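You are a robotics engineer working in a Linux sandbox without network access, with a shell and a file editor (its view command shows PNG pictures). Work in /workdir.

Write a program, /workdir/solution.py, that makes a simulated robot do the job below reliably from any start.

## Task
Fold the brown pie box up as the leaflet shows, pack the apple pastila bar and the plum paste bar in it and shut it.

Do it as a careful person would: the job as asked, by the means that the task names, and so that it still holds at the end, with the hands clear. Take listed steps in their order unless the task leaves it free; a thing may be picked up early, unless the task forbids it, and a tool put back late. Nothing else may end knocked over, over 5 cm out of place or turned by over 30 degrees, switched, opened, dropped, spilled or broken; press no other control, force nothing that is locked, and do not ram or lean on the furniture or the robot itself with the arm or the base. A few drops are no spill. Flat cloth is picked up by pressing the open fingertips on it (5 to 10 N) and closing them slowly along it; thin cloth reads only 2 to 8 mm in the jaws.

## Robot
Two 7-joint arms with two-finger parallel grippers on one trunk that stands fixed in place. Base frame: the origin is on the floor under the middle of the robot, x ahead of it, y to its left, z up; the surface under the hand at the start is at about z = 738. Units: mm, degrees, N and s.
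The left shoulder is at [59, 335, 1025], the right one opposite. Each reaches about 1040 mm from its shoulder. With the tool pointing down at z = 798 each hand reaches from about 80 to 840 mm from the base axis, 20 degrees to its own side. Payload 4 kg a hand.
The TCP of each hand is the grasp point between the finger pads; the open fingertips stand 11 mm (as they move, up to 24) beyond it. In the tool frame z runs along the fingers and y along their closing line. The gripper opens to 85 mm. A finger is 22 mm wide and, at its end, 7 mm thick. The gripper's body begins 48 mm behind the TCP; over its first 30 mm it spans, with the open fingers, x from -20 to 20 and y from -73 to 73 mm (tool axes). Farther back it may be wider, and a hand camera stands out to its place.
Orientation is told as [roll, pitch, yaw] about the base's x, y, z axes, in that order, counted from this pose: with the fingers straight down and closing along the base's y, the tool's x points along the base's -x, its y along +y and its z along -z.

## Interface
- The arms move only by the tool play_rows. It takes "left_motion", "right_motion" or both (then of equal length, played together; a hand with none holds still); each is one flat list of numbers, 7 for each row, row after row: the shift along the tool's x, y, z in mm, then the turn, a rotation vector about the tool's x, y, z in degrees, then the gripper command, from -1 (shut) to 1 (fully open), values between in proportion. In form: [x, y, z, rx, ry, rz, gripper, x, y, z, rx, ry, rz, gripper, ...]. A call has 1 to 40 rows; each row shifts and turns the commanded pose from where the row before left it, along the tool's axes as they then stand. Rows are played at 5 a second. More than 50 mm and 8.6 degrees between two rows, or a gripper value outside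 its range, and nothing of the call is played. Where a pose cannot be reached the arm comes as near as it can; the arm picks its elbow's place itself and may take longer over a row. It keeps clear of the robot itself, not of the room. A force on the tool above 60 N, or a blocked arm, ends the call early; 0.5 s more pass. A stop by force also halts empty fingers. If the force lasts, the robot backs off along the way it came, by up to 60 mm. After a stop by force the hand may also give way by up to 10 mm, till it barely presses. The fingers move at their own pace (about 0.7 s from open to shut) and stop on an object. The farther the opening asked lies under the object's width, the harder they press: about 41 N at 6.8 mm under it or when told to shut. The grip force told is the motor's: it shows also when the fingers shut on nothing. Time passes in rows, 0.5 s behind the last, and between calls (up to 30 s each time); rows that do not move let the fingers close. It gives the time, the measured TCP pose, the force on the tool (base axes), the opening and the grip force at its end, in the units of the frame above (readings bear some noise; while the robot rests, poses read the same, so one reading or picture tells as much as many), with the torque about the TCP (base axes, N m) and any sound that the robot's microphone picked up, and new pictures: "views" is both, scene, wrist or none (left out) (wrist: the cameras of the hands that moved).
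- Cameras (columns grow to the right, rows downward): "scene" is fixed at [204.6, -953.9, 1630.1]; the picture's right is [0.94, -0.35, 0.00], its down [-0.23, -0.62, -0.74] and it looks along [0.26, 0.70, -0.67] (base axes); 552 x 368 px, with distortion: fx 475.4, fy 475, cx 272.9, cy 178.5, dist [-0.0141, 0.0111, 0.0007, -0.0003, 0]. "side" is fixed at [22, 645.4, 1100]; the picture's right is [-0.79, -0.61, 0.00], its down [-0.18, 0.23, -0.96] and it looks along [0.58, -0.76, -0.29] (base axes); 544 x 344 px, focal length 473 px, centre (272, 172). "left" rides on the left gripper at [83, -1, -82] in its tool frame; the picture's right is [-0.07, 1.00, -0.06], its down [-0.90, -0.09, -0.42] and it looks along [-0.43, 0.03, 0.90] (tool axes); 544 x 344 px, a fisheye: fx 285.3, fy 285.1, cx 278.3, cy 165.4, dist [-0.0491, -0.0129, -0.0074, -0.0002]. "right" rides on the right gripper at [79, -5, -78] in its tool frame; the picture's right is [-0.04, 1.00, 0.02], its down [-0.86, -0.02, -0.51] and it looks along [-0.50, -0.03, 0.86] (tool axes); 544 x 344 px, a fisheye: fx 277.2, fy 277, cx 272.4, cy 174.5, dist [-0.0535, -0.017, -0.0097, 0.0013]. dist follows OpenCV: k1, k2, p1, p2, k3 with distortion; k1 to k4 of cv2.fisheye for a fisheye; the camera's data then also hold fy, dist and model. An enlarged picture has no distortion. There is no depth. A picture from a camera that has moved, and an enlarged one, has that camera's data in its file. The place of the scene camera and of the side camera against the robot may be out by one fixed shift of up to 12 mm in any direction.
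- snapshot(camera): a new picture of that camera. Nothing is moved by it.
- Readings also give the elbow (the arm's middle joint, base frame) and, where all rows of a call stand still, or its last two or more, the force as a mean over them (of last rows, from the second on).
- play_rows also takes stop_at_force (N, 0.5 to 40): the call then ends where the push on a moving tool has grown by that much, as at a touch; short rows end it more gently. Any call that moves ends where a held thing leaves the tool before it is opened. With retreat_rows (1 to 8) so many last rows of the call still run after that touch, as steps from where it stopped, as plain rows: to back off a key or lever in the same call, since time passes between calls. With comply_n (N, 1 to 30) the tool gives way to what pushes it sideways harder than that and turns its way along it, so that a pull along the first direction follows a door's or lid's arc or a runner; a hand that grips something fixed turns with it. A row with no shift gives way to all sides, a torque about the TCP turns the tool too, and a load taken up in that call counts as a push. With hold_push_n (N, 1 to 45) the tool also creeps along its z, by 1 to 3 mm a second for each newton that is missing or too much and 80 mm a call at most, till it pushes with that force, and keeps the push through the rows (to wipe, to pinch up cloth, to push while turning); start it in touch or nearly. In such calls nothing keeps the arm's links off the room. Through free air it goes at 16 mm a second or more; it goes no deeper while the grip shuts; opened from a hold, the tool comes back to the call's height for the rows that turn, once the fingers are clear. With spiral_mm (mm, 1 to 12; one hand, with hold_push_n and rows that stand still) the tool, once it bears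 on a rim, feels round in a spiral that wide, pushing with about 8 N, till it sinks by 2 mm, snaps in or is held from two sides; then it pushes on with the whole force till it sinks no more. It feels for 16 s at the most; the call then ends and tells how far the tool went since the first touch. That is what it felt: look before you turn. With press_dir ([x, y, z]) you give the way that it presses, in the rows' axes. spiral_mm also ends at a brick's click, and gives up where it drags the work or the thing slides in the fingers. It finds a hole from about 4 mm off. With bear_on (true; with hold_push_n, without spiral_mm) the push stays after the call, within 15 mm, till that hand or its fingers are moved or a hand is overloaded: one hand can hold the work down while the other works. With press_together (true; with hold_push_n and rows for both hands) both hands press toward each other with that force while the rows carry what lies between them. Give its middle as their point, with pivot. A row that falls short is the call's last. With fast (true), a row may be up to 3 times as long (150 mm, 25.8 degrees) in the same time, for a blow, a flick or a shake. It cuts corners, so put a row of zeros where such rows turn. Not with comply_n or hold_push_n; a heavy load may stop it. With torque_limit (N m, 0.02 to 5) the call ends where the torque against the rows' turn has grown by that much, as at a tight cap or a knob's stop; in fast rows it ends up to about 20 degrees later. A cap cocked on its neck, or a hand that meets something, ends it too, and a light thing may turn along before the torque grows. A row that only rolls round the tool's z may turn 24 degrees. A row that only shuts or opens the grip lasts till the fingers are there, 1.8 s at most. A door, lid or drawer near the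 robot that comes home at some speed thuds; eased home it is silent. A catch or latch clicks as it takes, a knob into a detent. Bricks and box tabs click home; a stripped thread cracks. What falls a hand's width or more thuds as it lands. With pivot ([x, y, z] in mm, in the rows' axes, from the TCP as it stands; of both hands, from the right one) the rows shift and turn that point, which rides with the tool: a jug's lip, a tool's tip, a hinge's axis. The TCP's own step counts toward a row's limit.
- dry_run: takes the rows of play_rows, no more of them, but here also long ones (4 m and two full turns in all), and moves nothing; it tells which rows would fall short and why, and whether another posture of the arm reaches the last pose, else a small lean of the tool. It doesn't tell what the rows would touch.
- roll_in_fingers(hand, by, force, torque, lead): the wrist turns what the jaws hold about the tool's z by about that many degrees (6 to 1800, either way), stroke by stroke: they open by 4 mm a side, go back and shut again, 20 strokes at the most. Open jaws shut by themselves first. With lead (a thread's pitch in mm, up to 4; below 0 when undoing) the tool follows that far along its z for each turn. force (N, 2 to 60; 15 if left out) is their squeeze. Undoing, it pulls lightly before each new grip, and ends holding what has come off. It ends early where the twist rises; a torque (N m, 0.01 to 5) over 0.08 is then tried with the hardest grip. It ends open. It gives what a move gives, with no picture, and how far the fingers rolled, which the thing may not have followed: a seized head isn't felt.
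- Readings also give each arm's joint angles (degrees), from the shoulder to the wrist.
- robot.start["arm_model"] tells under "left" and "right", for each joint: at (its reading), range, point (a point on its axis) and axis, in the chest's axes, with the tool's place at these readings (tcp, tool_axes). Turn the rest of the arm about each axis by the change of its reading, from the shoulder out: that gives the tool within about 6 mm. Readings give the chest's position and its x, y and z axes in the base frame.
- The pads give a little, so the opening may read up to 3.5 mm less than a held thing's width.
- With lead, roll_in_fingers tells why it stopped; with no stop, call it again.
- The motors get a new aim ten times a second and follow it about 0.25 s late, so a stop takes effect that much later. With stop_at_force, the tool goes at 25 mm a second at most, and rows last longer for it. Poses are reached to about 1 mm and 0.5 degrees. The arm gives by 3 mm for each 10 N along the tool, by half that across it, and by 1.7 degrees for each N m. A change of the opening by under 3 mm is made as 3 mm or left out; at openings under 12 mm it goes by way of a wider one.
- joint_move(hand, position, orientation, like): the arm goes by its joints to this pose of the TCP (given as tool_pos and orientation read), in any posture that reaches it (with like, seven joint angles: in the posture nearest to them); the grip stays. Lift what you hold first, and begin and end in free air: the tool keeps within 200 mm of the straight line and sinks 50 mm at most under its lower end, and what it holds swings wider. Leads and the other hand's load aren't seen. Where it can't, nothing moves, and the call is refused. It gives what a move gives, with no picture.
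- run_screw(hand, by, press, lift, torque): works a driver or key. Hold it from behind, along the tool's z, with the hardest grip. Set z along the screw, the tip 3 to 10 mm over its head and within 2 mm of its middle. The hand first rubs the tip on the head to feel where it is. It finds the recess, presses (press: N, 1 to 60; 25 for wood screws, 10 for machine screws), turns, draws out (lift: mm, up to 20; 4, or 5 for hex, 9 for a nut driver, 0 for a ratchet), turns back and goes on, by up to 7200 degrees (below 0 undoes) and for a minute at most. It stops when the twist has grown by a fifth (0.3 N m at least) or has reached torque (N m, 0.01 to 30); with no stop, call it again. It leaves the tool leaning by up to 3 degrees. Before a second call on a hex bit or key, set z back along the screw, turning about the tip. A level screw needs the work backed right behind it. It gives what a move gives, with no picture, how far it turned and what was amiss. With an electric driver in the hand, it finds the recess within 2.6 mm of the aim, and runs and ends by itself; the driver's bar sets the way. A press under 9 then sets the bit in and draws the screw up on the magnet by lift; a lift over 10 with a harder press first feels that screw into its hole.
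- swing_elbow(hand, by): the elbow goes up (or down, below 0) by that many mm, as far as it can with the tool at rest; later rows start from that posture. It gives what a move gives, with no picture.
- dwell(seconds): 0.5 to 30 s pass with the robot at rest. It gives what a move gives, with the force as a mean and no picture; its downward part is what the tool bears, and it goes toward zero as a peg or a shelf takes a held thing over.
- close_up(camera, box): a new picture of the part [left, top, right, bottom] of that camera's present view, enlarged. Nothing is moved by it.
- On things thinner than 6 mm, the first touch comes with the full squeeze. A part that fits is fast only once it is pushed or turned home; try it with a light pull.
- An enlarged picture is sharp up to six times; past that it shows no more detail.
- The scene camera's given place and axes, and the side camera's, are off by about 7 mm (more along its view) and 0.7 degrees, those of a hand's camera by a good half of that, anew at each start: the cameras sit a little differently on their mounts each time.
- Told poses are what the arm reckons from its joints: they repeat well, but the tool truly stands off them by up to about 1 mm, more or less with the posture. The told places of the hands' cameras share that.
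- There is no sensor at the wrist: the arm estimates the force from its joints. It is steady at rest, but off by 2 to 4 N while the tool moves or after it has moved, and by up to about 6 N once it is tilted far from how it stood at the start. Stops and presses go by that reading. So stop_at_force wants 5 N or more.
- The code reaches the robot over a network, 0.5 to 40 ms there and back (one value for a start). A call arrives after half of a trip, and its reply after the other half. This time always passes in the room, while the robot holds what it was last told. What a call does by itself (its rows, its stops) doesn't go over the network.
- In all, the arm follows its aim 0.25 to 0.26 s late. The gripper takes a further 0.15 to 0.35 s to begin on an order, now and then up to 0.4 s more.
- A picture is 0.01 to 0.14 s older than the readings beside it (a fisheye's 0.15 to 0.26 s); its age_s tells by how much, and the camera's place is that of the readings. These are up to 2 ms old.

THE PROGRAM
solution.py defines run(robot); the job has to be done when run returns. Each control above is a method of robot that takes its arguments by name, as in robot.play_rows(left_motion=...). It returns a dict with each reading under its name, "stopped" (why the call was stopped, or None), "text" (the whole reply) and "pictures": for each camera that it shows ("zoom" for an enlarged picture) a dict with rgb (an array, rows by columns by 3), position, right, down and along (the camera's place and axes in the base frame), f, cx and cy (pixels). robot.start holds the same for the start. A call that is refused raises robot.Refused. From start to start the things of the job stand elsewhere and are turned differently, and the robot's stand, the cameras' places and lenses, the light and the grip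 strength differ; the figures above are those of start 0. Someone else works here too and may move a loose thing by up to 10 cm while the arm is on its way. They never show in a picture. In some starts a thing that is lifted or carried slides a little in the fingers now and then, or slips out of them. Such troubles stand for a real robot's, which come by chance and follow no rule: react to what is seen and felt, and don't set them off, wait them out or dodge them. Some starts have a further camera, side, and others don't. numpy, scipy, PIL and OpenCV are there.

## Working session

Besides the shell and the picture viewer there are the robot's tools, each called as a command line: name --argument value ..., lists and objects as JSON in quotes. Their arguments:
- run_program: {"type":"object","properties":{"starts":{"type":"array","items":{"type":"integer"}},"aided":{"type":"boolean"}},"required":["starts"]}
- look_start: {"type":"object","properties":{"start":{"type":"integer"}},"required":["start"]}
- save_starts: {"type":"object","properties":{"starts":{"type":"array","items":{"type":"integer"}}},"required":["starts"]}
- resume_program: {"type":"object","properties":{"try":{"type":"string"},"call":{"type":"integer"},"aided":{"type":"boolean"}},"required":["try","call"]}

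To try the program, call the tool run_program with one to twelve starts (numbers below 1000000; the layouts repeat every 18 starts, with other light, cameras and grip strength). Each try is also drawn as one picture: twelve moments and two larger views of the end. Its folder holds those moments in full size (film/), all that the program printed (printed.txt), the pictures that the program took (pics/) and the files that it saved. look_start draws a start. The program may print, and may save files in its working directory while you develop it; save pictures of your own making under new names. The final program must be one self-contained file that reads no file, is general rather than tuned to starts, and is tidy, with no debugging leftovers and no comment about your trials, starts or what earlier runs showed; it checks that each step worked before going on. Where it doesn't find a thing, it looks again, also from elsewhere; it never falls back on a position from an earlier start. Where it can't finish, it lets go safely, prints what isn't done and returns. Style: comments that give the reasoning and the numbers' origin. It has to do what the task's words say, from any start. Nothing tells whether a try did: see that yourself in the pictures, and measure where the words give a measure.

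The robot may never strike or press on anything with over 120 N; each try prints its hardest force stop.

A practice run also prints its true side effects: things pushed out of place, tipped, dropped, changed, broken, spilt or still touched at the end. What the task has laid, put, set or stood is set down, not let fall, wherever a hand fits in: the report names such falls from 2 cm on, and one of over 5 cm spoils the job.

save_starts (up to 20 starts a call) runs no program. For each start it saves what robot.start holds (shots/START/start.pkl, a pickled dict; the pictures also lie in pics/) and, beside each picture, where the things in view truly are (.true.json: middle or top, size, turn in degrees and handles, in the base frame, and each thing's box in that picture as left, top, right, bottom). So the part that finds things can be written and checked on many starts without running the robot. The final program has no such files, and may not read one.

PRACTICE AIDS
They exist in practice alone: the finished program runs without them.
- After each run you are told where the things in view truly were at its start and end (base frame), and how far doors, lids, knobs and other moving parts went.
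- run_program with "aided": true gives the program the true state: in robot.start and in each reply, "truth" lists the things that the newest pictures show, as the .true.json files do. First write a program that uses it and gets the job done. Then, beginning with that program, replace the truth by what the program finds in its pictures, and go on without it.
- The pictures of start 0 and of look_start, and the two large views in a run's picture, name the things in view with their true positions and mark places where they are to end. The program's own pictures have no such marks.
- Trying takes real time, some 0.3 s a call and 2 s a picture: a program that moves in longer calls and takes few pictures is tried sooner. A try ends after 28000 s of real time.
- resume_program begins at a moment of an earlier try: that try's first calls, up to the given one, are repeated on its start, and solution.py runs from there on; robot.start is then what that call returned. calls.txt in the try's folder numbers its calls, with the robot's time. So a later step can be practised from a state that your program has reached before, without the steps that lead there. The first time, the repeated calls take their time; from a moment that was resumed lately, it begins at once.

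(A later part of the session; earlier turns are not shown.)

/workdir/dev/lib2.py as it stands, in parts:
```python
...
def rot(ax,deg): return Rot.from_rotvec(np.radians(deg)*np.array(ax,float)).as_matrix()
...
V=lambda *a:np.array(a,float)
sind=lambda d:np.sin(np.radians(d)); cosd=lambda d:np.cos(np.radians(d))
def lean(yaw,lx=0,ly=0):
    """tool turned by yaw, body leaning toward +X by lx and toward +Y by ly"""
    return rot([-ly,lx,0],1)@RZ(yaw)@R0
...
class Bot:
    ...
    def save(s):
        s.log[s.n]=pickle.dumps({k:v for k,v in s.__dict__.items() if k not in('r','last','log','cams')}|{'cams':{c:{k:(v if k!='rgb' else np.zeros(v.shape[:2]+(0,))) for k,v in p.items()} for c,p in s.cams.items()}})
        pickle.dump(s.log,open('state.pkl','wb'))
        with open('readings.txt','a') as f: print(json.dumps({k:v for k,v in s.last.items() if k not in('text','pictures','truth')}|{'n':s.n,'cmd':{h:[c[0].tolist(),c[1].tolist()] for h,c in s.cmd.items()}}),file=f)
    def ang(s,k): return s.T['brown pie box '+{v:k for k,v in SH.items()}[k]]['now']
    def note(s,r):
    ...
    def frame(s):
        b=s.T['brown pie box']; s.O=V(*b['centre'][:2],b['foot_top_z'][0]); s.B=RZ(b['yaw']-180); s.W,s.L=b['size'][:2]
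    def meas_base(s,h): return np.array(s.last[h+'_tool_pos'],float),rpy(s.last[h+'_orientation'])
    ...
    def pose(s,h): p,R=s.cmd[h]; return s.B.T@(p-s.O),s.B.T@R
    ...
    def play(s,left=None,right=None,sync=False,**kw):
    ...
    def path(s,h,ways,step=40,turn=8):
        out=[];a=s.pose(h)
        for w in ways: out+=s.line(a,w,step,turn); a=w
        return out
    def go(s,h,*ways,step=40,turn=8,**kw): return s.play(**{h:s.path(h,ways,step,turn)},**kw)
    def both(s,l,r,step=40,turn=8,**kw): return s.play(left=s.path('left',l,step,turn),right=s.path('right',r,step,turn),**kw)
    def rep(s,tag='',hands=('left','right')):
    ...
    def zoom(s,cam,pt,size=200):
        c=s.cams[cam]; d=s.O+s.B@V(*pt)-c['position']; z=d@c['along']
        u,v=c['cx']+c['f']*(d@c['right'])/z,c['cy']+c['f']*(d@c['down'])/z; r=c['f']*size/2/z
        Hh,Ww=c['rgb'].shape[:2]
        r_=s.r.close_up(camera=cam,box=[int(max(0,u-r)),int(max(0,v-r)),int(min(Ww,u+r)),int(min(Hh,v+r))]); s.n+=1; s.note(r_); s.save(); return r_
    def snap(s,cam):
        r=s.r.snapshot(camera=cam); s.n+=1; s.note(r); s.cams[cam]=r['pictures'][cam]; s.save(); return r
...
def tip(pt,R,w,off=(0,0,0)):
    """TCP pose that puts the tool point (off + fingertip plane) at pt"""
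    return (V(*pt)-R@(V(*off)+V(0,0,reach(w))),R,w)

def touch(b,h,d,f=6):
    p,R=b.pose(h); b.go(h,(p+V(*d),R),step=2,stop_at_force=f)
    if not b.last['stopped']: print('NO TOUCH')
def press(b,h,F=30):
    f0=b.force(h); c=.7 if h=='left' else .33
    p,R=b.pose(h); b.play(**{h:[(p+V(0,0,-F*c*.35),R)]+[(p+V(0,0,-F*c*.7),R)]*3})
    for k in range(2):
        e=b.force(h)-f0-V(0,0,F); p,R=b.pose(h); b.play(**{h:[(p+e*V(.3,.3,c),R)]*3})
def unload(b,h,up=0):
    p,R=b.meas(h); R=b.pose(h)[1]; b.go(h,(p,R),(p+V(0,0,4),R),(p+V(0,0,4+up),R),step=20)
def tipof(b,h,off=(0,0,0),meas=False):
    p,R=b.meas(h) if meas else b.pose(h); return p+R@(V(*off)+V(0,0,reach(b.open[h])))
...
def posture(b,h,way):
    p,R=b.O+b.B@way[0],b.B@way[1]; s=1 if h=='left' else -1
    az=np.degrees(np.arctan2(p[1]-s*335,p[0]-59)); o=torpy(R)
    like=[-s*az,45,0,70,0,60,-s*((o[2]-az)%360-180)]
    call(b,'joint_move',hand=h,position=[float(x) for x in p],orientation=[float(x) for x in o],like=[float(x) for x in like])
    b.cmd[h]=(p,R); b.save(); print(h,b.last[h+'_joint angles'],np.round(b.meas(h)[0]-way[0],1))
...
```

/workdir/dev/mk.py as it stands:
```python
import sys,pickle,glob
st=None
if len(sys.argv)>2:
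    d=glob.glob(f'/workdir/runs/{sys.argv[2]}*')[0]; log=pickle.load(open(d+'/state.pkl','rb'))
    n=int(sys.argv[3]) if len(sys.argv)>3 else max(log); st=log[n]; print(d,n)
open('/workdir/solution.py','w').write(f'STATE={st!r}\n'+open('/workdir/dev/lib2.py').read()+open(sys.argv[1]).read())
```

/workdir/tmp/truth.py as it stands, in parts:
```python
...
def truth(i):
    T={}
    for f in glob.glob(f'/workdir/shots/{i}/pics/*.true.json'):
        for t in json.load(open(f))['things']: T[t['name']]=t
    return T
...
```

View /workdir/tmp/m.png

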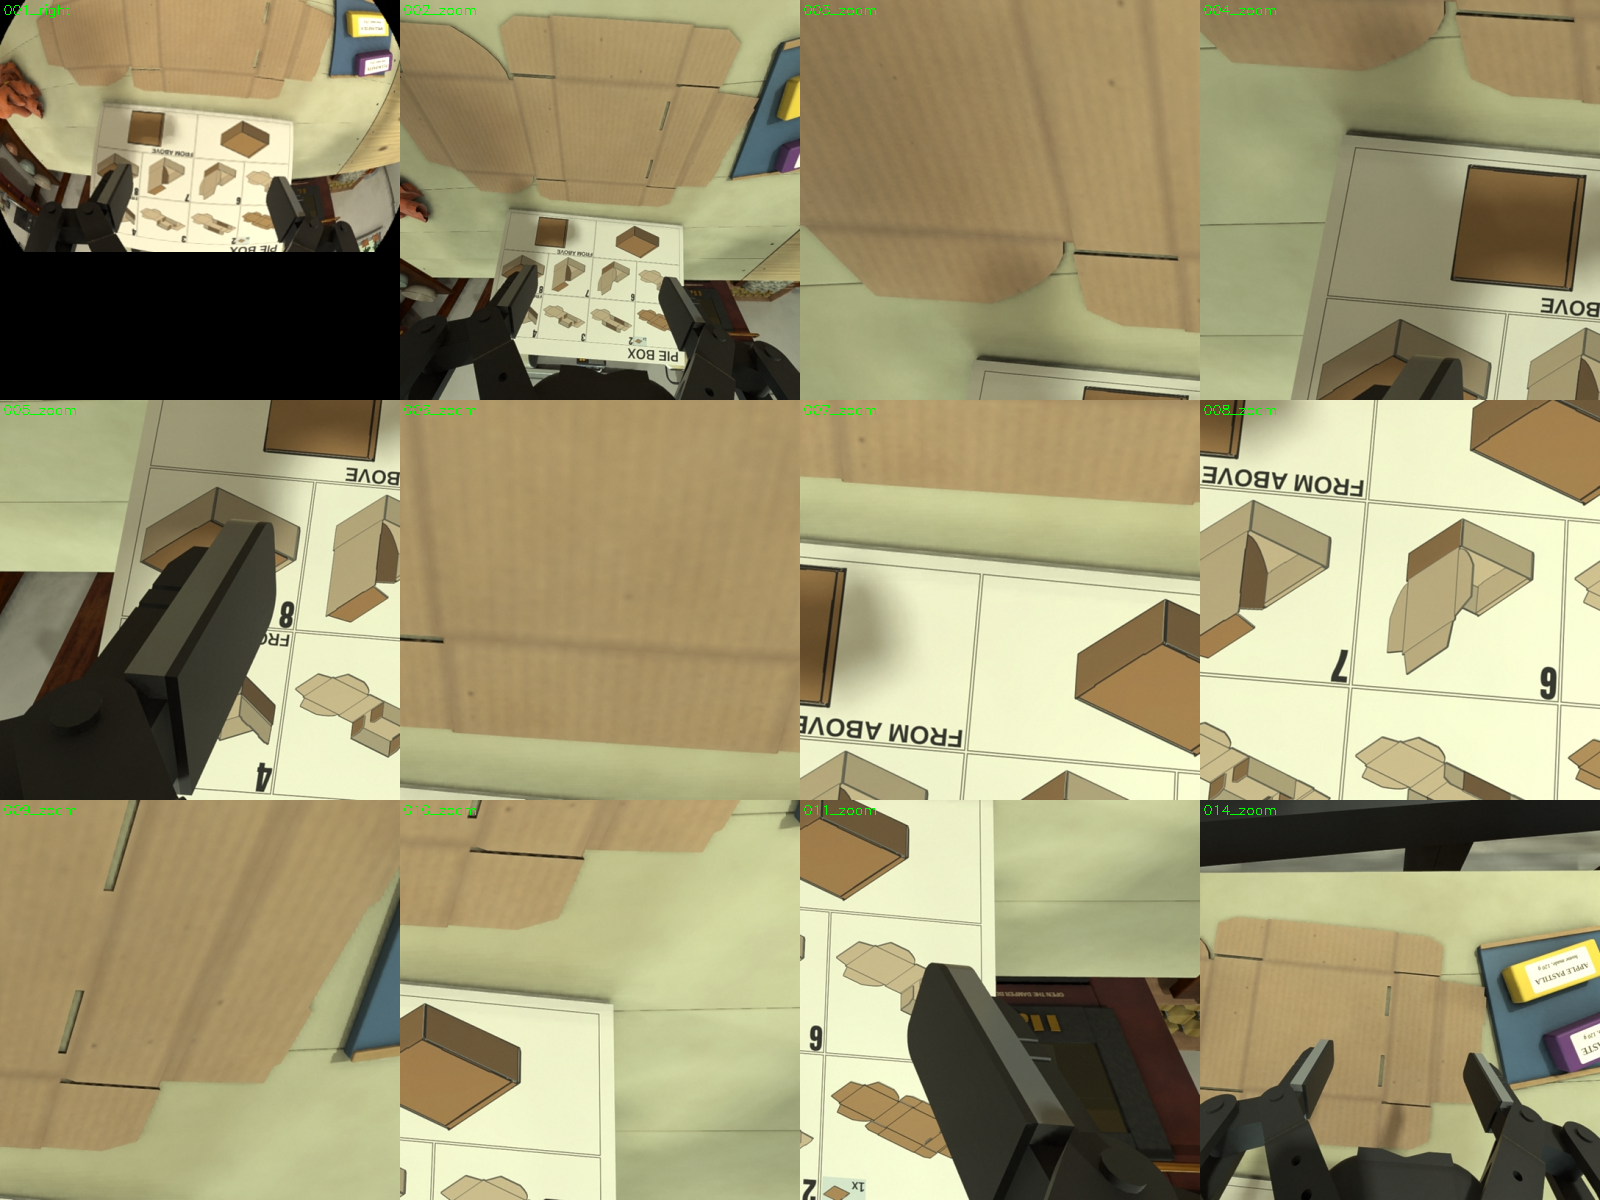

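```bash
cd /workdir && cat > dev/cam.py <<'E'
import numpy as np, cv2, json
def load(path):
    c=json.load(open(path[:-4]+'.json')); c={k:(np.array(v,float) if isinstance(v,list) else v) for k,v in c.items()}
    c['rgb']=cv2.imread(path)[...,::-1].copy(); return c
def project(c,P):
    d=np.asarray(P,float)-c['position']; x,y,z=d@c['right'],d@c['down'],d@c['along']; k=c.get('dist')
    if c.get('model')=='fisheye':
        r=np.hypot(x,y)+1e-9; t=np.arctan2(r,z); q=t*t
        s=t*(1+q*(k[0]+q*(k[1]+q*(k[2]+q*k[3]))))/r; s=np.where(t<1.25,s,1e3); x,y=x*s,y*s
    else:
        z=np.maximum(z,1e-3); x,y=x/z,y/z
        if k is not None:
            q=np.minimum(x*x+y*y,2); s=1+q*(k[0]+q*(k[1]+q*k[4]))
            x,y=x*s+2*k[2]*x*y+k[3]*(q+2*x*x),y*s+k[2]*(q+2*y*y)+2*k[3]*x*y
    return np.stack([c['cx']+c['f']*x,c['cy']+c.get('fy',c['f'])*y],-1)
def rectify(c,O,yaw,xs,ys,z=3):
    X,Y=np.meshgrid(xs,ys,indexing='ij'); a=np.radians(yaw)
    P=np.stack([O[0]+X*np.cos(a)-Y*np.sin(a),O[1]+X*np.sin(a)+Y*np.cos(a),np.full(X.shape,O[2]+z)],-1)
    uv=project(c,P).astype(np.float32)
    return cv2.remap(c['rgb'],uv[...,0],uv[...,1],cv2.INTER_CUBIC)
E
ls runs/003_start5/pics runs/004_start6/pics| tr '\n' ' '; python3 - <<'E'
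import sys; sys.path+=['/workdir/dev','/workdir/tmp']
from cam import *; from truth import truth
T=truth(6); b=T['brown pie box']; print(b)
for k,t in T.items(): print(k,t.get('centre'),t.get('size'),t.get('yaw'))
O=np.array([*b['centre'][:2],b['foot_top_z'][0]])
ims=[]
for f in ['runs/004_start6/pics/001_right.png','runs/004_start6/pics/002_zoom.png']:
    c=load('/workdir/'+f); im=rectify(c,O,b['yaw']-180,np.arange(150,-150,-.5),np.arange(220,-380,-.5)).copy()
    for y in range(-350,220,50): cv2.putText(im,str(y),(int((220-y)*2),12),0,.4,(0,0,255)); 
    for y in range(-350,220,50):
        for x in range(-100,150,50): cv2.circle(im,(int((220-y)*2),int((150-x)*2)),1,(0,0,255),-1)
    ims.append(im)
cv2.imwrite('/workdir/tmp/m.png',np.vstack(ims)[...,::-1])
E
```

```text
runs/003_start5/pics: 000_left.json 000_left.png 000_right.json 000_right.png 000_scene.json 000_scene.png 000_side.json 000_side.png  runs/004_start6/pics: 000_left.json 000_left.png 000_right.json 000_right.png 000_scene.json 000_scene.png 000_side.json 000_side.png 001_right.json 001_right.png 001_scene.json 001_scene.png 002_zoom.json 002_zoom.png 003_right.json 003_right.png 003_scene.json 003_scene.png 004_zoom.json 004_zoom.png 005_right.json 005_right.png 005_scene.json 005_scene.png 006_zoom.json 006_zoom.png 007_right.json 007_right.png 007_scene.json 007_scene.png 008_zoom.json 008_zoom.png {'name': 'brown pie box', 'centre': [443.0, -267.0, 739.0], 'size': [153.0, 167.0, 3.0], 'yaw': 167.0, 'tilt': 0, 'foot_top_z': [737.0, 740.0], 'box': [71, 15, 162, 135]}
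brown pie box [443.0, -267.0, 739.0] [153.0, 167.0, 3.0] 167.0
apple pastila bar [410.0, 18.0, 756.0] [108.0, 44.0, 21.0] -79.0
brown pie box inside None [126.0, 130.0] 167.0
plum paste bar [493.0, 55.0, 756.0] [108.0, 44.0, 21.0] -77.0
brown pie box left back ear [521.0, -396.0, 739.0] None None
pie box leaflet [701.0, -343.0, 870.0] [420.0, 193.0, 265.0] -105.0
brown pie box back wall [419.0, -375.0, 739.0] None None
brown pie box left side [545.0, -289.0, 739.0] None None
brown pie box left lid wing [486.0, -502.0, 739.0] None None
brown pie box lid [396.0, -478.0, 739.0] None None
brown pie box right back ear [318.0, -351.0, 739.0] None None
brown pie box left front ear [569.0, -182.0, 739.0] None None
sweets board [450.0, 27.0, 743.0] [178.0, 168.0, 12.0] 3.0
brown pie box right lid wing [305.0, -461.0, 739.0] None None
brown pie box lid flap [374.0, -576.0, 739.0] None None
brown pie box right side [342.0, -244.0, 739.0] None None
```

View /workdir/tmp/m.png

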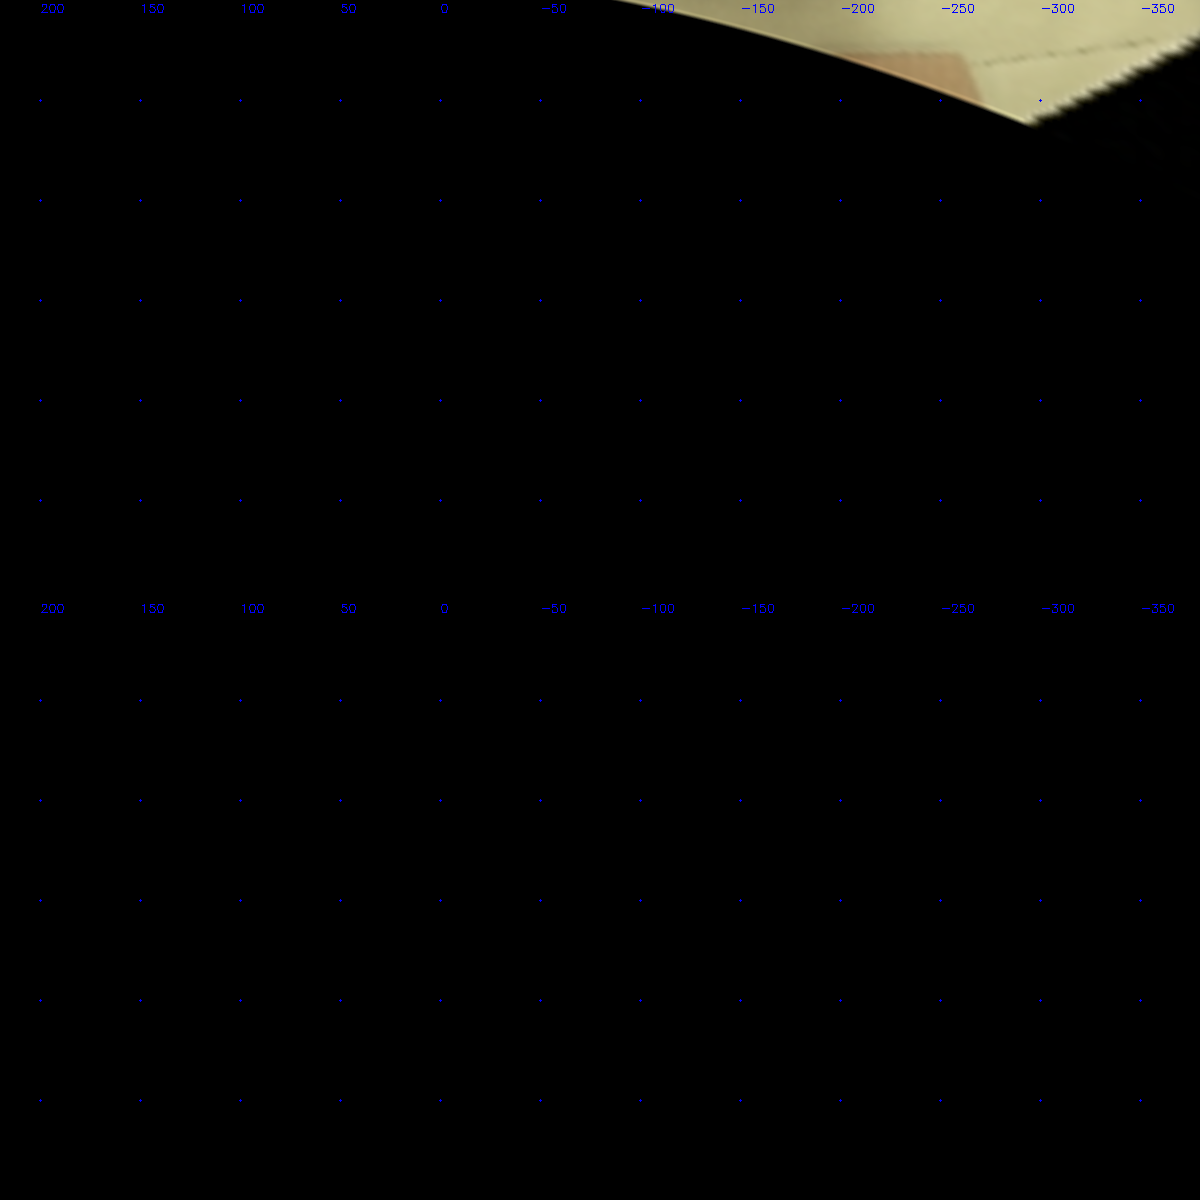

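```bash
cd /workdir && cat > dev/sA.py <<'E'
def side(b,s,H,Y=-22):
    W=b.W; R=lean(90,-6*s,0); off=(0,7*s,0)
    def at(x,z,R=R): return tip((s*(W/2+x),Y,z),R,0,off)
    b.go('right',at(H+8,100),at(H+8,8)); b.play(right=[b.pose('right')]*2)
    b.go('right',at(H+8,-2),at(H+8,-2),step=3); z0=tipof(b,'right',off,True)[2]; print('z0',z0)
    b.go('right',at(H-8,z0-1.5),at(H-8,z0-1.5),step=3); b.rep('in',['right'])
    r=s*tipof(b,'right',off,True)[0]-W/2-6.5; print('r',r)
    b.go('right',*[at(r*cosd(a),z0+r*sind(a)) for a in np.arange(0,33,4)]); b.rep('up',['right'])
    R=lean(90)
    b.go('right',at(H+6,z0+15),at(H+6,2,R),step=6); b.rep('off',[])
    a0=b.ang('ns' if s<0 else 'fs'); r=H-5
    if a0<3: raise RuntimeError('no lift')
    b.go('right',at(r*cosd(a0),2,R),step=4)
    b.go('right',*[at(r*cosd(a),2+r*(sind(a)-sind(a0)),R) for a in np.arange(a0+5,62,5)]); b.rep('up',['right'])
    b.go('right',at(H+9,20,R),at(H+9,3,R),step=6); b.rep('off',[])
    b.go('right',at(H-2,3,R),at(40,20,R),at(22,34,R),at(6,38,R),step=6); b.rep('up',['right'])
    b.go('right',*[at(40*cosd(a)+1.5*sind(a),1.5+40*sind(a)-1.5*cosd(a),R) for a in np.arange(100,145,11)],step=6); b.rep('over',['right'])
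    b.go('right',at(0,50,R),at(25,60,R),at(25,100,R),step=10); b.rep('off',[])
def ear(b,s,e,H,a1=148,wall=80):
    up=V(s*cosd(wall),0,sind(wall)); hinge=V(s*b.W/2,e*(b.L/2-3.5),1.5); r=40; d=s*e
    def at(a,h,w):
        Q=rot(up,d*a); return tip(hinge+up*h+Q@V(0,e*r,0),Q@lean(180-d*90,s*(90-wall),0),w)
    b.go('right',at(0,H+30,36)); b.go('right',at(0,H-28,36),step=15)
    b.play(right=[at(0,H-28,w) for w in (24,12,0,0,0,0)]); b.rep('grip')
    b.play(right=[at(a,H-28,0) for a in np.linspace(0,90,13)]); b.rep('ear',['right'])
    b.play(right=[at(a,H-28,0) for a in np.linspace(90,a1,9)]); b.rep('ear',['right']); print('   torque',b.last['right_torque'],b.last['right_joint angles'])
    b.play(right=[at(a,H-28,0) for a in np.linspace(a1,85,9)]+[at(85,H-28,24)]*3)
    b.go('right',at(85,H+30,24),step=15); b.rep('off',[]); b.frame()
def run(robot):
    b=Bot(robot); b.frame(); W,L,H=b.W,b.L,58
    RL=lean(180,0,30)
    posture(b,'right',tip((-55,-60,290),lean(180,-15),85)); b.snap('right')
    for y in (100,-60,-230): b.zoom('right',(0,y,0),290)
    posture(b,'left',tip((0,150,200),RL,0))
    b.both([tip((0,50,120),RL,0)],[tip((-W/2-H-5,-22,120),lean(90),0)])
    b.go('left',tip((0,50,18),RL,0)); b.play(left=[b.pose('left')]*2); touch(b,'left',(0,0,-20)); press(b,'left',40); b.rep('hold'); b.frame()
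    side(b,-1,H); b.frame()
    b.go('right',tip((0,-60,110),lean(90),0))
    side(b,1,H); b.frame()
    b.go('right',tip((40,-130,110),lean(90),0))
    ear(b,1,-1,H); ear(b,-1,-1,H)
    b.zoom('side',(0,0,40),330)
    unload(b,'left',20); b.go('left',tip((20,L/2+100,18),RL,0)); b.play(left=[b.pose('left')]*2); touch(b,'left',(0,0,-20)); press(b,'left',40); b.rep('hold'); b.frame()
    ear(b,-1,1,H); b.go('right',tip((0,40,100),lean(180),30)); ear(b,1,1,H)
    b.go('right',tip((0,-20,100),lean(90),0))
    b.zoom('scene',(0,0,40),330)
E
python3 dev/mk.py dev/sA.py
```

```text
(no output)
```

run_program --starts '[16]' --aided true

```text
start 16: the program crashed; ended at 40 s after 19 calls; force stops 0; side effects: pie box is still touched; picture: runs/020_start16/film.png
truly, at the start (base frame, mm): brown pie box middle [550.0, -223.0, 742.0], turned 166.0 degrees; apple pastila bar middle [498.0, 128.0, 761.0], turned 167.0 degrees; brown pie box inside top [550.0, -225.0, 743.0], turned 166.0 degrees; plum paste bar middle [519.0, 204.0, 761.0], turned 170.0 degrees; sweets board middle [517.0, 166.0, 747.0], turned 75.0 degrees; brown pie box right side middle [450.0, -199.0, 742.0], turned to -0.0 degrees (shut 90.0, open 0.0); brown pie box right back ear middle [424.0, -306.0, 742.0], turned to 0.0 degrees (shut 90.0, open 0.0); brown pie box back wall middle [524.0, -333.0, 742.0], turned to -0.0 degrees (shut 90.0, open 0.0); brown pie box right front ear middle [476.0, -93.0, 742.0], turned to -0.0 degrees (shut 90.0, open 0.0); brown pie box left side middle [651.0, -248.0, 742.0], turned to -0.0 degrees (shut 90.0, open 0.0); brown pie box front wall middle [577.0, -114.0, 742.0], turned to -0.0 degrees (shut 90.0, open 0.0); brown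 pie box left back ear middle [625.0, -354.0, 742.0], turned to 0.0 degrees (shut 90.0, open 0.0); brown pie box right lid wing middle [408.0, -420.0, 742.0], turned to 0.0 degrees (shut 90.0, open 0.0); brown pie box lid middle [499.0, -438.0, 742.0], turned to 0.0 degrees (shut 90.0, open 0.0); brown pie box wall top middle [584.0, -82.0, 742.0], turned to -0.0 degrees (shut 90.0, open 0.0); brown pie box inner wall middle [592.0, -51.0, 742.0], turned to 0.0 degrees (shut 90.0, open 0.0)
truly, at the end (base frame, mm): brown pie box middle [554.0, -226.0, 742.0], turned 167.0 degrees; apple pastila bar middle [498.0, 128.0, 761.0], turned 167.0 degrees; brown pie box inside top [554.0, -228.0, 743.0], turned 167.0 degrees; plum paste bar middle [519.0, 204.0, 761.0], turned 170.0 degrees; brown pie box front wall middle [580.0, -116.0, 742.0], turned to 0.1 degrees (shut 90.0, open 0.0); brown pie box right side middle [454.0, -203.0, 742.0], turned to 0.1 degrees (shut 90.0, open 0.0); brown pie box wall top middle [587.0, -85.0, 742.0], turned to -0.0 degrees (shut 90.0, open 0.0); brown pie box right back ear middle [429.0, -310.0, 742.0], turned to 0.0 degrees (shut 90.0, open 0.0); brown pie box right front ear middle [478.0, -97.0, 742.0], turned to 0.0 degrees (shut 90.0, open 0.0); brown pie box left front ear middle [679.0, -143.0, 742.0], turned to 0.0 degrees (shut 90.0, open 0.0); brown pie box inner wall middle [594.0, -54.0, 742.0], turned to -0.0 degrees (shut 90.0, open 0.0); brown pie box left side middle [655.0, -249.0, 742.0], turned to 0.0 degrees (shut 90.0, open 0.0); brown pie box back wall middle [529.0, -336.0, 742.0], turned to 0.0 degrees (shut 90.0, open 0.0); brown pie box left back ear middle [630.0, -356.0, 742.0], turned to 0.0 degrees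 (shut 90.0, open 0.0); brown pie box right lid wing middle [414.0, -424.0, 742.0], turned to 0.0 degrees (shut 90.0, open 0.0); brown pie box lid middle [505.0, -441.0, 742.0], turned to -0.0 degrees (shut 90.0, open 0.0)
truly, parts that move: brown pie box right side turns from 90 (shut) to 0 (open) degrees: -0 at the start, -0 to 0.1 on the way, 0.1 at the end; brown pie box right back ear turns from 90 (shut) to 0 (open) degrees: 0 at the start, 0 to 0 on the way, 0 at the end; brown pie box back wall turns from 90 (shut) to 0 (open) degrees: -0 at the start, -0 to -0 on the way, 0 at the end; brown pie box right front ear turns from 90 (shut) to 0 (open) degrees: -0 at the start, -0 to -0 on the way, 0 at the end; brown pie box left side turns from 90 (shut) to 0 (open) degrees: -0 at the start, -0 to -0 on the way, 0 at the end; brown pie box front wall turns from 90 (shut) to 0 (open) degrees: -0 at the start, -0 to 0.1 on the way, 0.1 at the end; brown pie box left back ear turns from 90 (shut) to 0 (open) degrees: 0 at the start, 0 to 0 on the way, 0 at the end; brown pie box right lid wing turns from 90 (shut) to 0 (open) degrees: 0 at the start, 0 to 0 on the way, 0 at the end
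right [-14.4, 9.8, -32.6, 100.6, 15.2, 59.2, -37.5] [-0.1 -0.3 -0.4]
left [18.0, 48.8, -12.8, 56.0, -20.8, 70.5, -5.9] [ 0.1 -0.4 -0.3]
13 hold | l e[7 -4 33] F[-7 7 40] g0 | r e[-1 -0 0] F[1 1 2] g0 |  box[2, -1, 2] y166 t0
z0 -0.5275154531206283
17 in | r e[-6 1 1] F[-12 1 8] g0 |  box[0, 0, 2] y166 t0
r 49.63766210996084
18 up | r e[1 -0 -0] F[-1 1 -1] g0 |  box[2, 0, 2] y167 t0
19 off |  box[2, 0, 2] y167 t0
Traceback (most recent call last):
  File "solution.py", line 158, in run
    side(b,-1,H); b.frame()
    ~~~~^^^^^^^^
  File "solution.py", line 133, in side
    if a0<3: raise RuntimeError('no lift')
             ^^^^^^^^^^^^^^^^^^^^^^^^^^^^^
RuntimeError: no lift
```

```bash
cd /workdir && cat runs/020_start16/calls.txt | tr '\n' ';'; ls runs/020_start16/pics | grep png | tr '\n' ' '; python3 - <<'E'
import sys; sys.path+=['/workdir/dev','/workdir/tmp']
from cam import *; from truth import truth
import glob
T=truth(16); b=T['brown pie box']
O=np.array([*b['centre'][:2],b['foot_top_z'][0]])
out=None
for f in sorted(glob.glob('/workdir/runs/020_start16/pics/*zoom.png')):
    c=load(f); im=rectify(c,O,b['yaw']-180,np.arange(150,-150,-.4),np.arange(220,-380,-.4)).copy()
    m=cv2.erode((im.sum(2)>0).astype(np.uint8),np.ones((9,9)))>0
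    if out is None: out=im
    else: out[m]=im[m]
for y in range(-350,220,50):
    cv2.putText(out,str(y),(int((220-y)*2.5),12),0,.4,(0,0,255))
    for x in range(-100,150,50): cv2.circle(out,(int((220-y)*2.5),int((150-x)*2.5)),2,(0,0,255),-1)
cv2.imwrite('/workdir/tmp/m.png',out[...,::-1])
E
```

```text
1 9.5 s joint_move;2 9.5 s snapshot;3 9.5 s close_up;4 9.5 s close_up;5 9.6 s close_up;6 17.8 s joint_move;7 20.7 s play_rows;8 22.0 s play_rows;9 22.9 s play_rows;10 25.5 s play_rows;11 26.8 s play_rows;12 27.9 s play_rows;13 29.0 s play_rows;14 30.3 s play_rows;15 32.0 s play_rows;16 33.5 s play_rows;17 35.4 s play_rows;18 37.7 s play_rows;19 39.9 s play_rows;000_left.png 000_right.png 000_scene.png 000_side.png 003_right.png 004_zoom.png 005_zoom.png 006_zoom.png 
```

View /workdir/tmp/m.png

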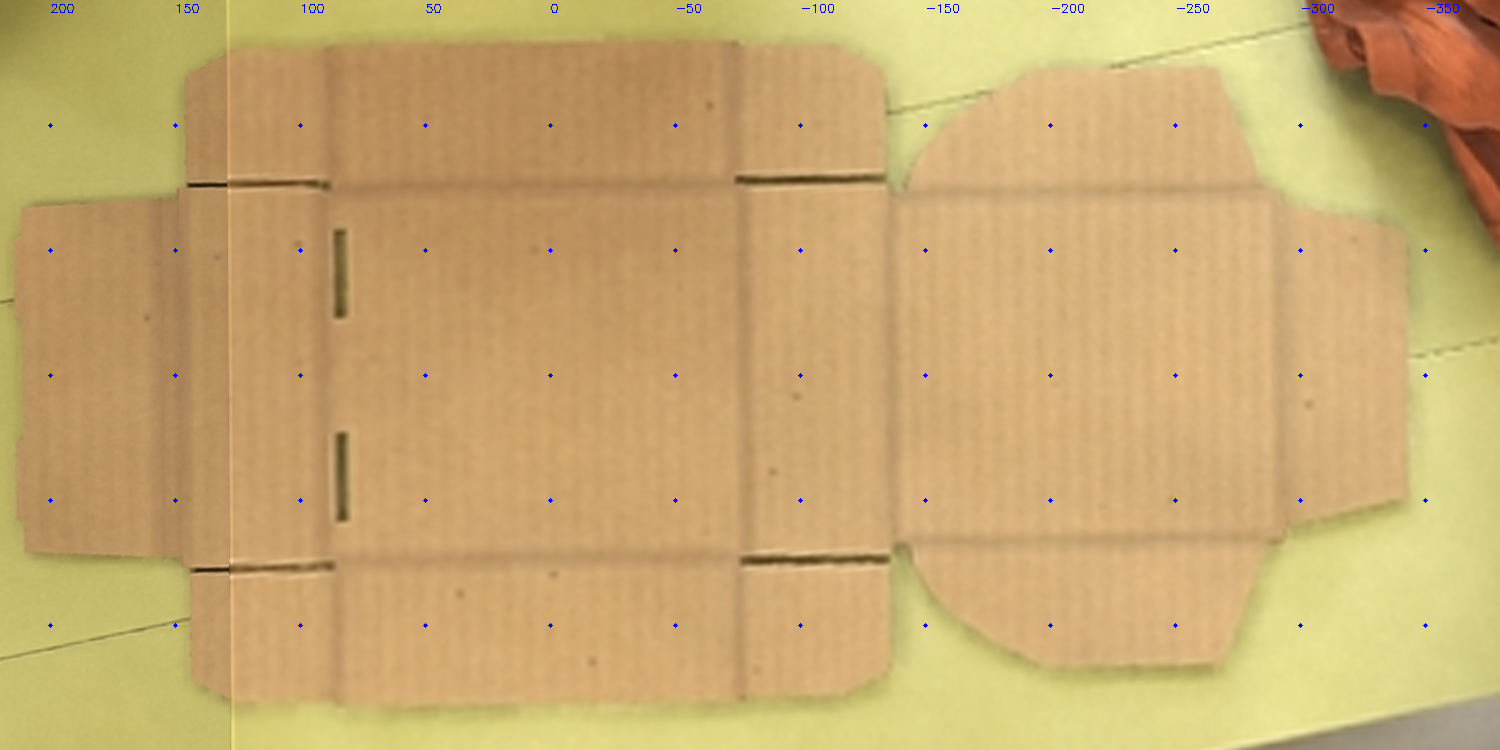

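```bash
cd /workdir
cat > dev/sB.py <<'E'
def run(robot):
    b=Bot(robot); b.frame(); W,L,H=b.W,b.L,58
    p,R=b.pose('left')
    b.play(left=[(p,R)]*15,hold_push_n=40,press_dir=list(R.T@V(0,0,-1)),bear_on=True,comply_n=2); b.rep('hold')
    s=-1;Y=-22;R=lean(90); off=(0,-7,0)
    def at(x,z,R=R): return tip((s*(W/2+x),Y,z),R,0,off)
    b.go('right',at(H+8,100),at(H+8,8)); b.rep('moved'); b.play(right=[b.pose('right')]*2)
    touch(b,'right',(0,0,-14)); b.rep('touch'); z0=tipof(b,'right',off,True)[2]; print('z0',z0)
    b.go('right',at(H+8,z0-1.5),at(H-8,z0-1.5),at(H-8,z0-1.5),step=3); b.rep('in')
    r=s*tipof(b,'right',off,True)[0]-W/2; print('r',r); c=r-(H-8)
    for a0 in (0,8,16,24):
        b.go('right',*[at(r*cosd(a)-c,z0+r*sind(a)) for a in (a0+4,a0+8)],hold_push_n=11,press_dir=list(R.T@V(1,0,0))); b.rep('up',['right']); print(tipof(b,'right',off,True))
    for h in b.cmd: b.cmd[h]=b.meas_base(h)
    b.play(right=[b.pose('right')]*2); b.rep('still')
    b.play(left=[b.pose('left')]*2); b.rep('still')
    p,R=b.pose('left');b.play(left=[(p+V(0,0,5),R)]*2); b.rep('left up 5')
E
python3 dev/mk.py dev/sB.py 020 10
```

```text
/workdir/runs/020_start16 10
```

resume_program --try "020_start16" --call 10 --aided true

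```text
start 16: the program ran to its end; ended at 42 s after 12 calls; force stops 0; side effects: pie box is still touched; pie box right side is still touched; picture: runs/021_start16/film.png
truly, at the start (base frame, mm): brown pie box middle [550.0, -223.0, 742.0], turned 166.0 degrees; apple pastila bar middle [498.0, 128.0, 761.0], turned 167.0 degrees; brown pie box inside top [550.0, -225.0, 743.0], turned 166.0 degrees; plum paste bar middle [519.0, 204.0, 761.0], turned 170.0 degrees; sweets board middle [517.0, 166.0, 747.0], turned 75.0 degrees; brown pie box right side middle [450.0, -199.0, 742.0], turned to -0.0 degrees (shut 90.0, open 0.0); brown pie box right back ear middle [424.0, -306.0, 742.0], turned to 0.0 degrees (shut 90.0, open 0.0); brown pie box back wall middle [524.0, -333.0, 742.0], turned to -0.0 degrees (shut 90.0, open 0.0); brown pie box right front ear middle [476.0, -93.0, 742.0], turned to -0.0 degrees (shut 90.0, open 0.0); brown pie box left side middle [651.0, -248.0, 742.0], turned to -0.0 degrees (shut 90.0, open 0.0); brown pie box front wall middle [577.0, -114.0, 742.0], turned to -0.0 degrees (shut 90.0, open 0.0); brown pie box left back ear middle [625.0, -354.0, 742.0], turned to 0.0 degrees (shut 90.0, open 0.0); brown pie box right lid wing middle [408.0, -420.0, 742.0], turned to 0.0 degrees (shut 90.0, open 0.0); brown pie box lid middle [499.0, -438.0, 742.0], turned to 0.0 degrees (shut 90.0, open 0.0); brown pie box wall top middle [584.0, -82.0, 742.0], turned to -0.0 degrees (shut 90.0, open 0.0); brown pie box inner wall middle [592.0, -51.0, 742.0], turned to 0.0 degrees (shut 90.0, open 0.0)
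truly, at the end (base frame, mm): brown pie box middle [552.0, -225.0, 742.0], turned 167.0 degrees; apple pastila bar middle [498.0, 128.0, 761.0], turned 167.0 degrees; brown pie box inside top [552.0, -227.0, 743.0], turned 167.0 degrees; plum paste bar middle [519.0, 204.0, 761.0], turned 170.0 degrees; brown pie box right side middle [455.0, -202.0, 756.0], turned to 29.0 degrees (shut 90.0, open 0.0); brown pie box front wall middle [578.0, -115.0, 742.0], turned to 0.0 degrees (shut 90.0, open 0.0); brown pie box wall top middle [586.0, -84.0, 742.0], turned to -0.0 degrees (shut 90.0, open 0.0); brown pie box right back ear middle [430.0, -309.0, 756.0], turned to 0.0 degrees (shut 90.0, open 0.0); brown pie box right front ear middle [481.0, -96.0, 756.0], turned to 0.0 degrees (shut 90.0, open 0.0); brown pie box left front ear middle [678.0, -143.0, 742.0], turned to 0.0 degrees (shut 90.0, open 0.0); brown pie box inner wall middle [593.0, -53.0, 742.0], turned to -0.0 degrees (shut 90.0, open 0.0); brown pie box left side middle [653.0, -249.0, 742.0], turned to 0.0 degrees (shut 90.0, open 0.0); brown pie box back wall middle [526.0, -335.0, 742.0], turned to 0.0 degrees (shut 90.0, open 0.0); brown pie box left back ear middle [628.0, -356.0, 742.0], turned to 0.0 degrees (shut 90.0, open 0.0); brown pie box right lid wing middle [411.0, -422.0, 742.0], turned to 0.0 degrees (shut 90.0, open 0.0); brown pie box lid middle [502.0, -440.0, 742.0], turned to -0.0 degrees (shut 90.0, open 0.0)
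truly, parts that move: brown pie box right side turns from 90 (shut) to 0 (open) degrees: -0 at the start, -0 to 29 on the way, 29 at the end; brown pie box right back ear turns from 90 (shut) to 0 (open) degrees: 0 at the start, 0 to 0 on the way, 0 at the end; brown pie box back wall turns from 90 (shut) to 0 (open) degrees: -0 at the start, -0 to -0 on the way, 0 at the end; brown pie box right front ear turns from 90 (shut) to 0 (open) degrees: -0 at the start, -0 to -0 on the way, 0 at the end; brown pie box left side turns from 90 (shut) to 0 (open) degrees: -0 at the start, -0 to -0 on the way, 0 at the end; brown pie box front wall turns from 90 (shut) to 0 (open) degrees: -0 at the start, -0 to -0 on the way, 0 at the end; brown pie box left back ear turns from 90 (shut) to 0 (open) degrees: 0 at the start, 0 to 0 on the way, 0 at the end; brown pie box right lid wing turns from 90 (shut) to 0 (open) degrees: 0 at the start, 0 to 0 on the way, 0 at the end
11 hold | l e[1 -1 -2] F[0 1 39] g0 | r e[-1 -0 0] F[1 1 2] g0 |  box[1, -1, 2] y166 t0
12 moved | l e[1 -1 -2] F[0 1 39] g0 | r e[1 0 1] F[-1 1 -0] g0 |  box[1, -1, 2] y166 t0
14 touch | l e[0 0 0] F[-0 1 39] g0 | r e[0 0 0] F[0 -1 0] g0 |  box[1, -1, 2] y166 t0
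z0 -0.2606389887724916
15 in | l e[0 0 0] F[1 1 39] g0 | r e[-5 1 2] F[-11 2 7] g0 |  box[1, -1, 2] y166 t0
r 55.25105235133532
16 up | r e[-5 1 -1] F[-9 1 -2] g0 | ns=6 box[1, -1, 2] y166 t0
[-128.56561249  -21.27611766    6.2157026 ]
17 up | r e[-5 1 -2] F[-10 2 -3] g0 | ns=13 box[1, -1, 2] y166 t0
[-127.04960261  -21.53840504   12.4922667 ]
18 up | r e[-5 0 -2] F[-9 4 -1] g0 | ns=21 box[1, -1, 2] y167 t0
[-124.38218621  -21.91567088   20.2922667 ]
19 up | r e[-5 0 -1] F[-11 2 2] g0 | ns=29 box[1, -1, 2] y167 t0
[-120.99265846  -22.09973715   27.5040771 ]
20 still | l e[0 0 0] F[1 0 38] g0 | r e[0 -0 0] F[-10 2 2] g0 |  box[1, -1, 2] y167 t0
21 still | l e[0 0 0] F[1 0 38] g0 | r e[0 -0 0] F[-10 2 2] g0 |  box[1, -1, 2] y167 t0
22 left up 5 | l e[0 -0 -5] F[4 -1 32] g0 | r e[0 -0 0] F[-10 2 2] g0 |  box[1, -1, 2] y167 t0
```

```bash
cd /workdir
cat >> dev/lib2.py <<'E'
def sync(b,h):
    b.cmd[h]=b.meas_base(h); b.save()
def hold(b,h,pt,R,F=40,top=60):
    b.go(h,tip((*pt,top),R,0),tip((*pt,14),R,0),tip((*pt,9),R,0)); p,R=b.pose(h)
    b.play(**{h:[(p,R)]*16},hold_push_n=F,press_dir=list(R.T@V(0,0,-1)),bear_on=True,comply_n=2); b.rep('hold',[h]); b.frame()
def unhold(b,h,up=60):
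    p,R=b.pose(h)
    b.play(**{h:[(p,R)]*14},hold_push_n=1,press_dir=list(R.T@V(0,0,-1)),comply_n=2); b.rep('unhold',[h])
    b.go(h,(p+V(0,0,6),R),(p+V(0,0,up),R),(p+V(0,0,up),R)); sync(b,h); b.rep('free',[h]); b.frame()
E
cat > dev/sA.py <<'E'
def side(b,s,H,Y=-22):
    W=b.W; R=lean(90); off=(0,7*s,0)
    def at(x,z,R=R): return tip((s*(W/2+x),Y,z),R,0,off)
    b.go('right',at(H+8,100),at(H+8,8)); b.play(right=[b.pose('right')]*2)
    b.go('right',at(H+8,-2),at(H+8,-2),step=3); z0=tipof(b,'right',off,True)[2]; print('z0',z0)
    b.go('right',at(H-8,z0-1.5),at(H-8,z0-1.5),step=3); b.rep('in',['right'])
    r=s*tipof(b,'right',off,True)[0]-W/2; c=r-(H-8)
    b.go('right',*[at(r*cosd(a)-c,z0+r*sind(a)) for a in np.arange(0,37,3)],hold_push_n=11,press_dir=list(R.T@V(-s,0,0))); b.rep('up',['right'])
    b.go('right',at(H+10,z0+20),at(H+10,z0+20),step=6); sync(b,'right'); b.go('right',at(H+6,2),step=6); b.rep('off',[])
    a0=b.ang('ns' if s<0 else 'fs'); r=H-5
    if a0<3: raise RuntimeError('no lift')
    b.go('right',at(r*cosd(a0),2,R),step=4)
    b.go('right',*[at(r*cosd(a),2+r*(sind(a)-sind(a0)),R) for a in np.arange(a0+5,62,5)]); b.rep('up',['right'])
    b.go('right',at(H+9,20,R),at(H+9,3,R),step=6); b.rep('off',[])
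    b.go('right',at(H-2,3,R),at(40,20,R),at(22,34,R),at(6,38,R),step=6); b.rep('up',['right'])
    b.go('right',*[at(40*cosd(a)+1.5*sind(a),1.5+40*sind(a)-1.5*cosd(a),R) for a in np.arange(100,145,11)],step=6); b.rep('over',['right'])
    b.go('right',at(0,50,R),at(25,60,R),at(25,100,R),step=10); b.rep('off',[])
def ear(b,s,e,H,a1=148,wall=80):
    up=V(s*cosd(wall),0,sind(wall)); hinge=V(s*b.W/2,e*(b.L/2-3.5),1.5); r=40; d=s*e
    def at(a,h,w):
        Q=rot(up,d*a); return tip(hinge+up*h+Q@V(0,e*r,0),Q@lean(180-d*90,s*(90-wall),0),w)
    b.go('right',at(0,H+30,36)); b.go('right',at(0,H-28,36),step=15)
    b.play(right=[at(0,H-28,w) for w in (24,12,0,0,0,0)]); b.rep('grip')
    b.play(right=[at(a,H-28,0) for a in np.linspace(0,90,13)]); b.rep('ear',['right'])
    b.play(right=[at(a,H-28,0) for a in np.linspace(90,a1,9)]); b.rep('ear',['right']); print('   torque',b.last['right_torque'],b.last['right_joint angles'])
    b.play(right=[at(a,H-28,0) for a in np.linspace(a1,85,9)]+[at(85,H-28,24)]*3)
    b.go('right',at(85,H+30,24),step=15); b.rep('off',[]); b.frame()
def run(robot):
    b=Bot(robot); b.frame(); W,L,H=b.W,b.L,58
    RL=lean(180,0,30)
    hold(b,'left',(0,50),RL)
    side(b,-1,H); b.frame()
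    b.go('right',tip((0,-60,110),lean(90),0))
    side(b,1,H); b.frame()
    b.go('right',tip((40,-130,110),lean(90),0),tip((40,-130,110),lean(180),0))
    ear(b,1,-1,H); ear(b,-1,-1,H)
    b.zoom('side',(0,0,40),330)
    unhold(b,'left'); hold(b,'left',(20,L/2+100),RL)
    ear(b,-1,1,H); b.go('right',tip((0,40,100),lean(180),30)); ear(b,1,1,H)
    b.go('right',tip((0,-20,100),lean(90),0))
    b.zoom('scene',(0,0,40),330)
E
python3 dev/mk.py dev/sA.py 020 7
```

```text
/workdir/runs/020_start16 7
```

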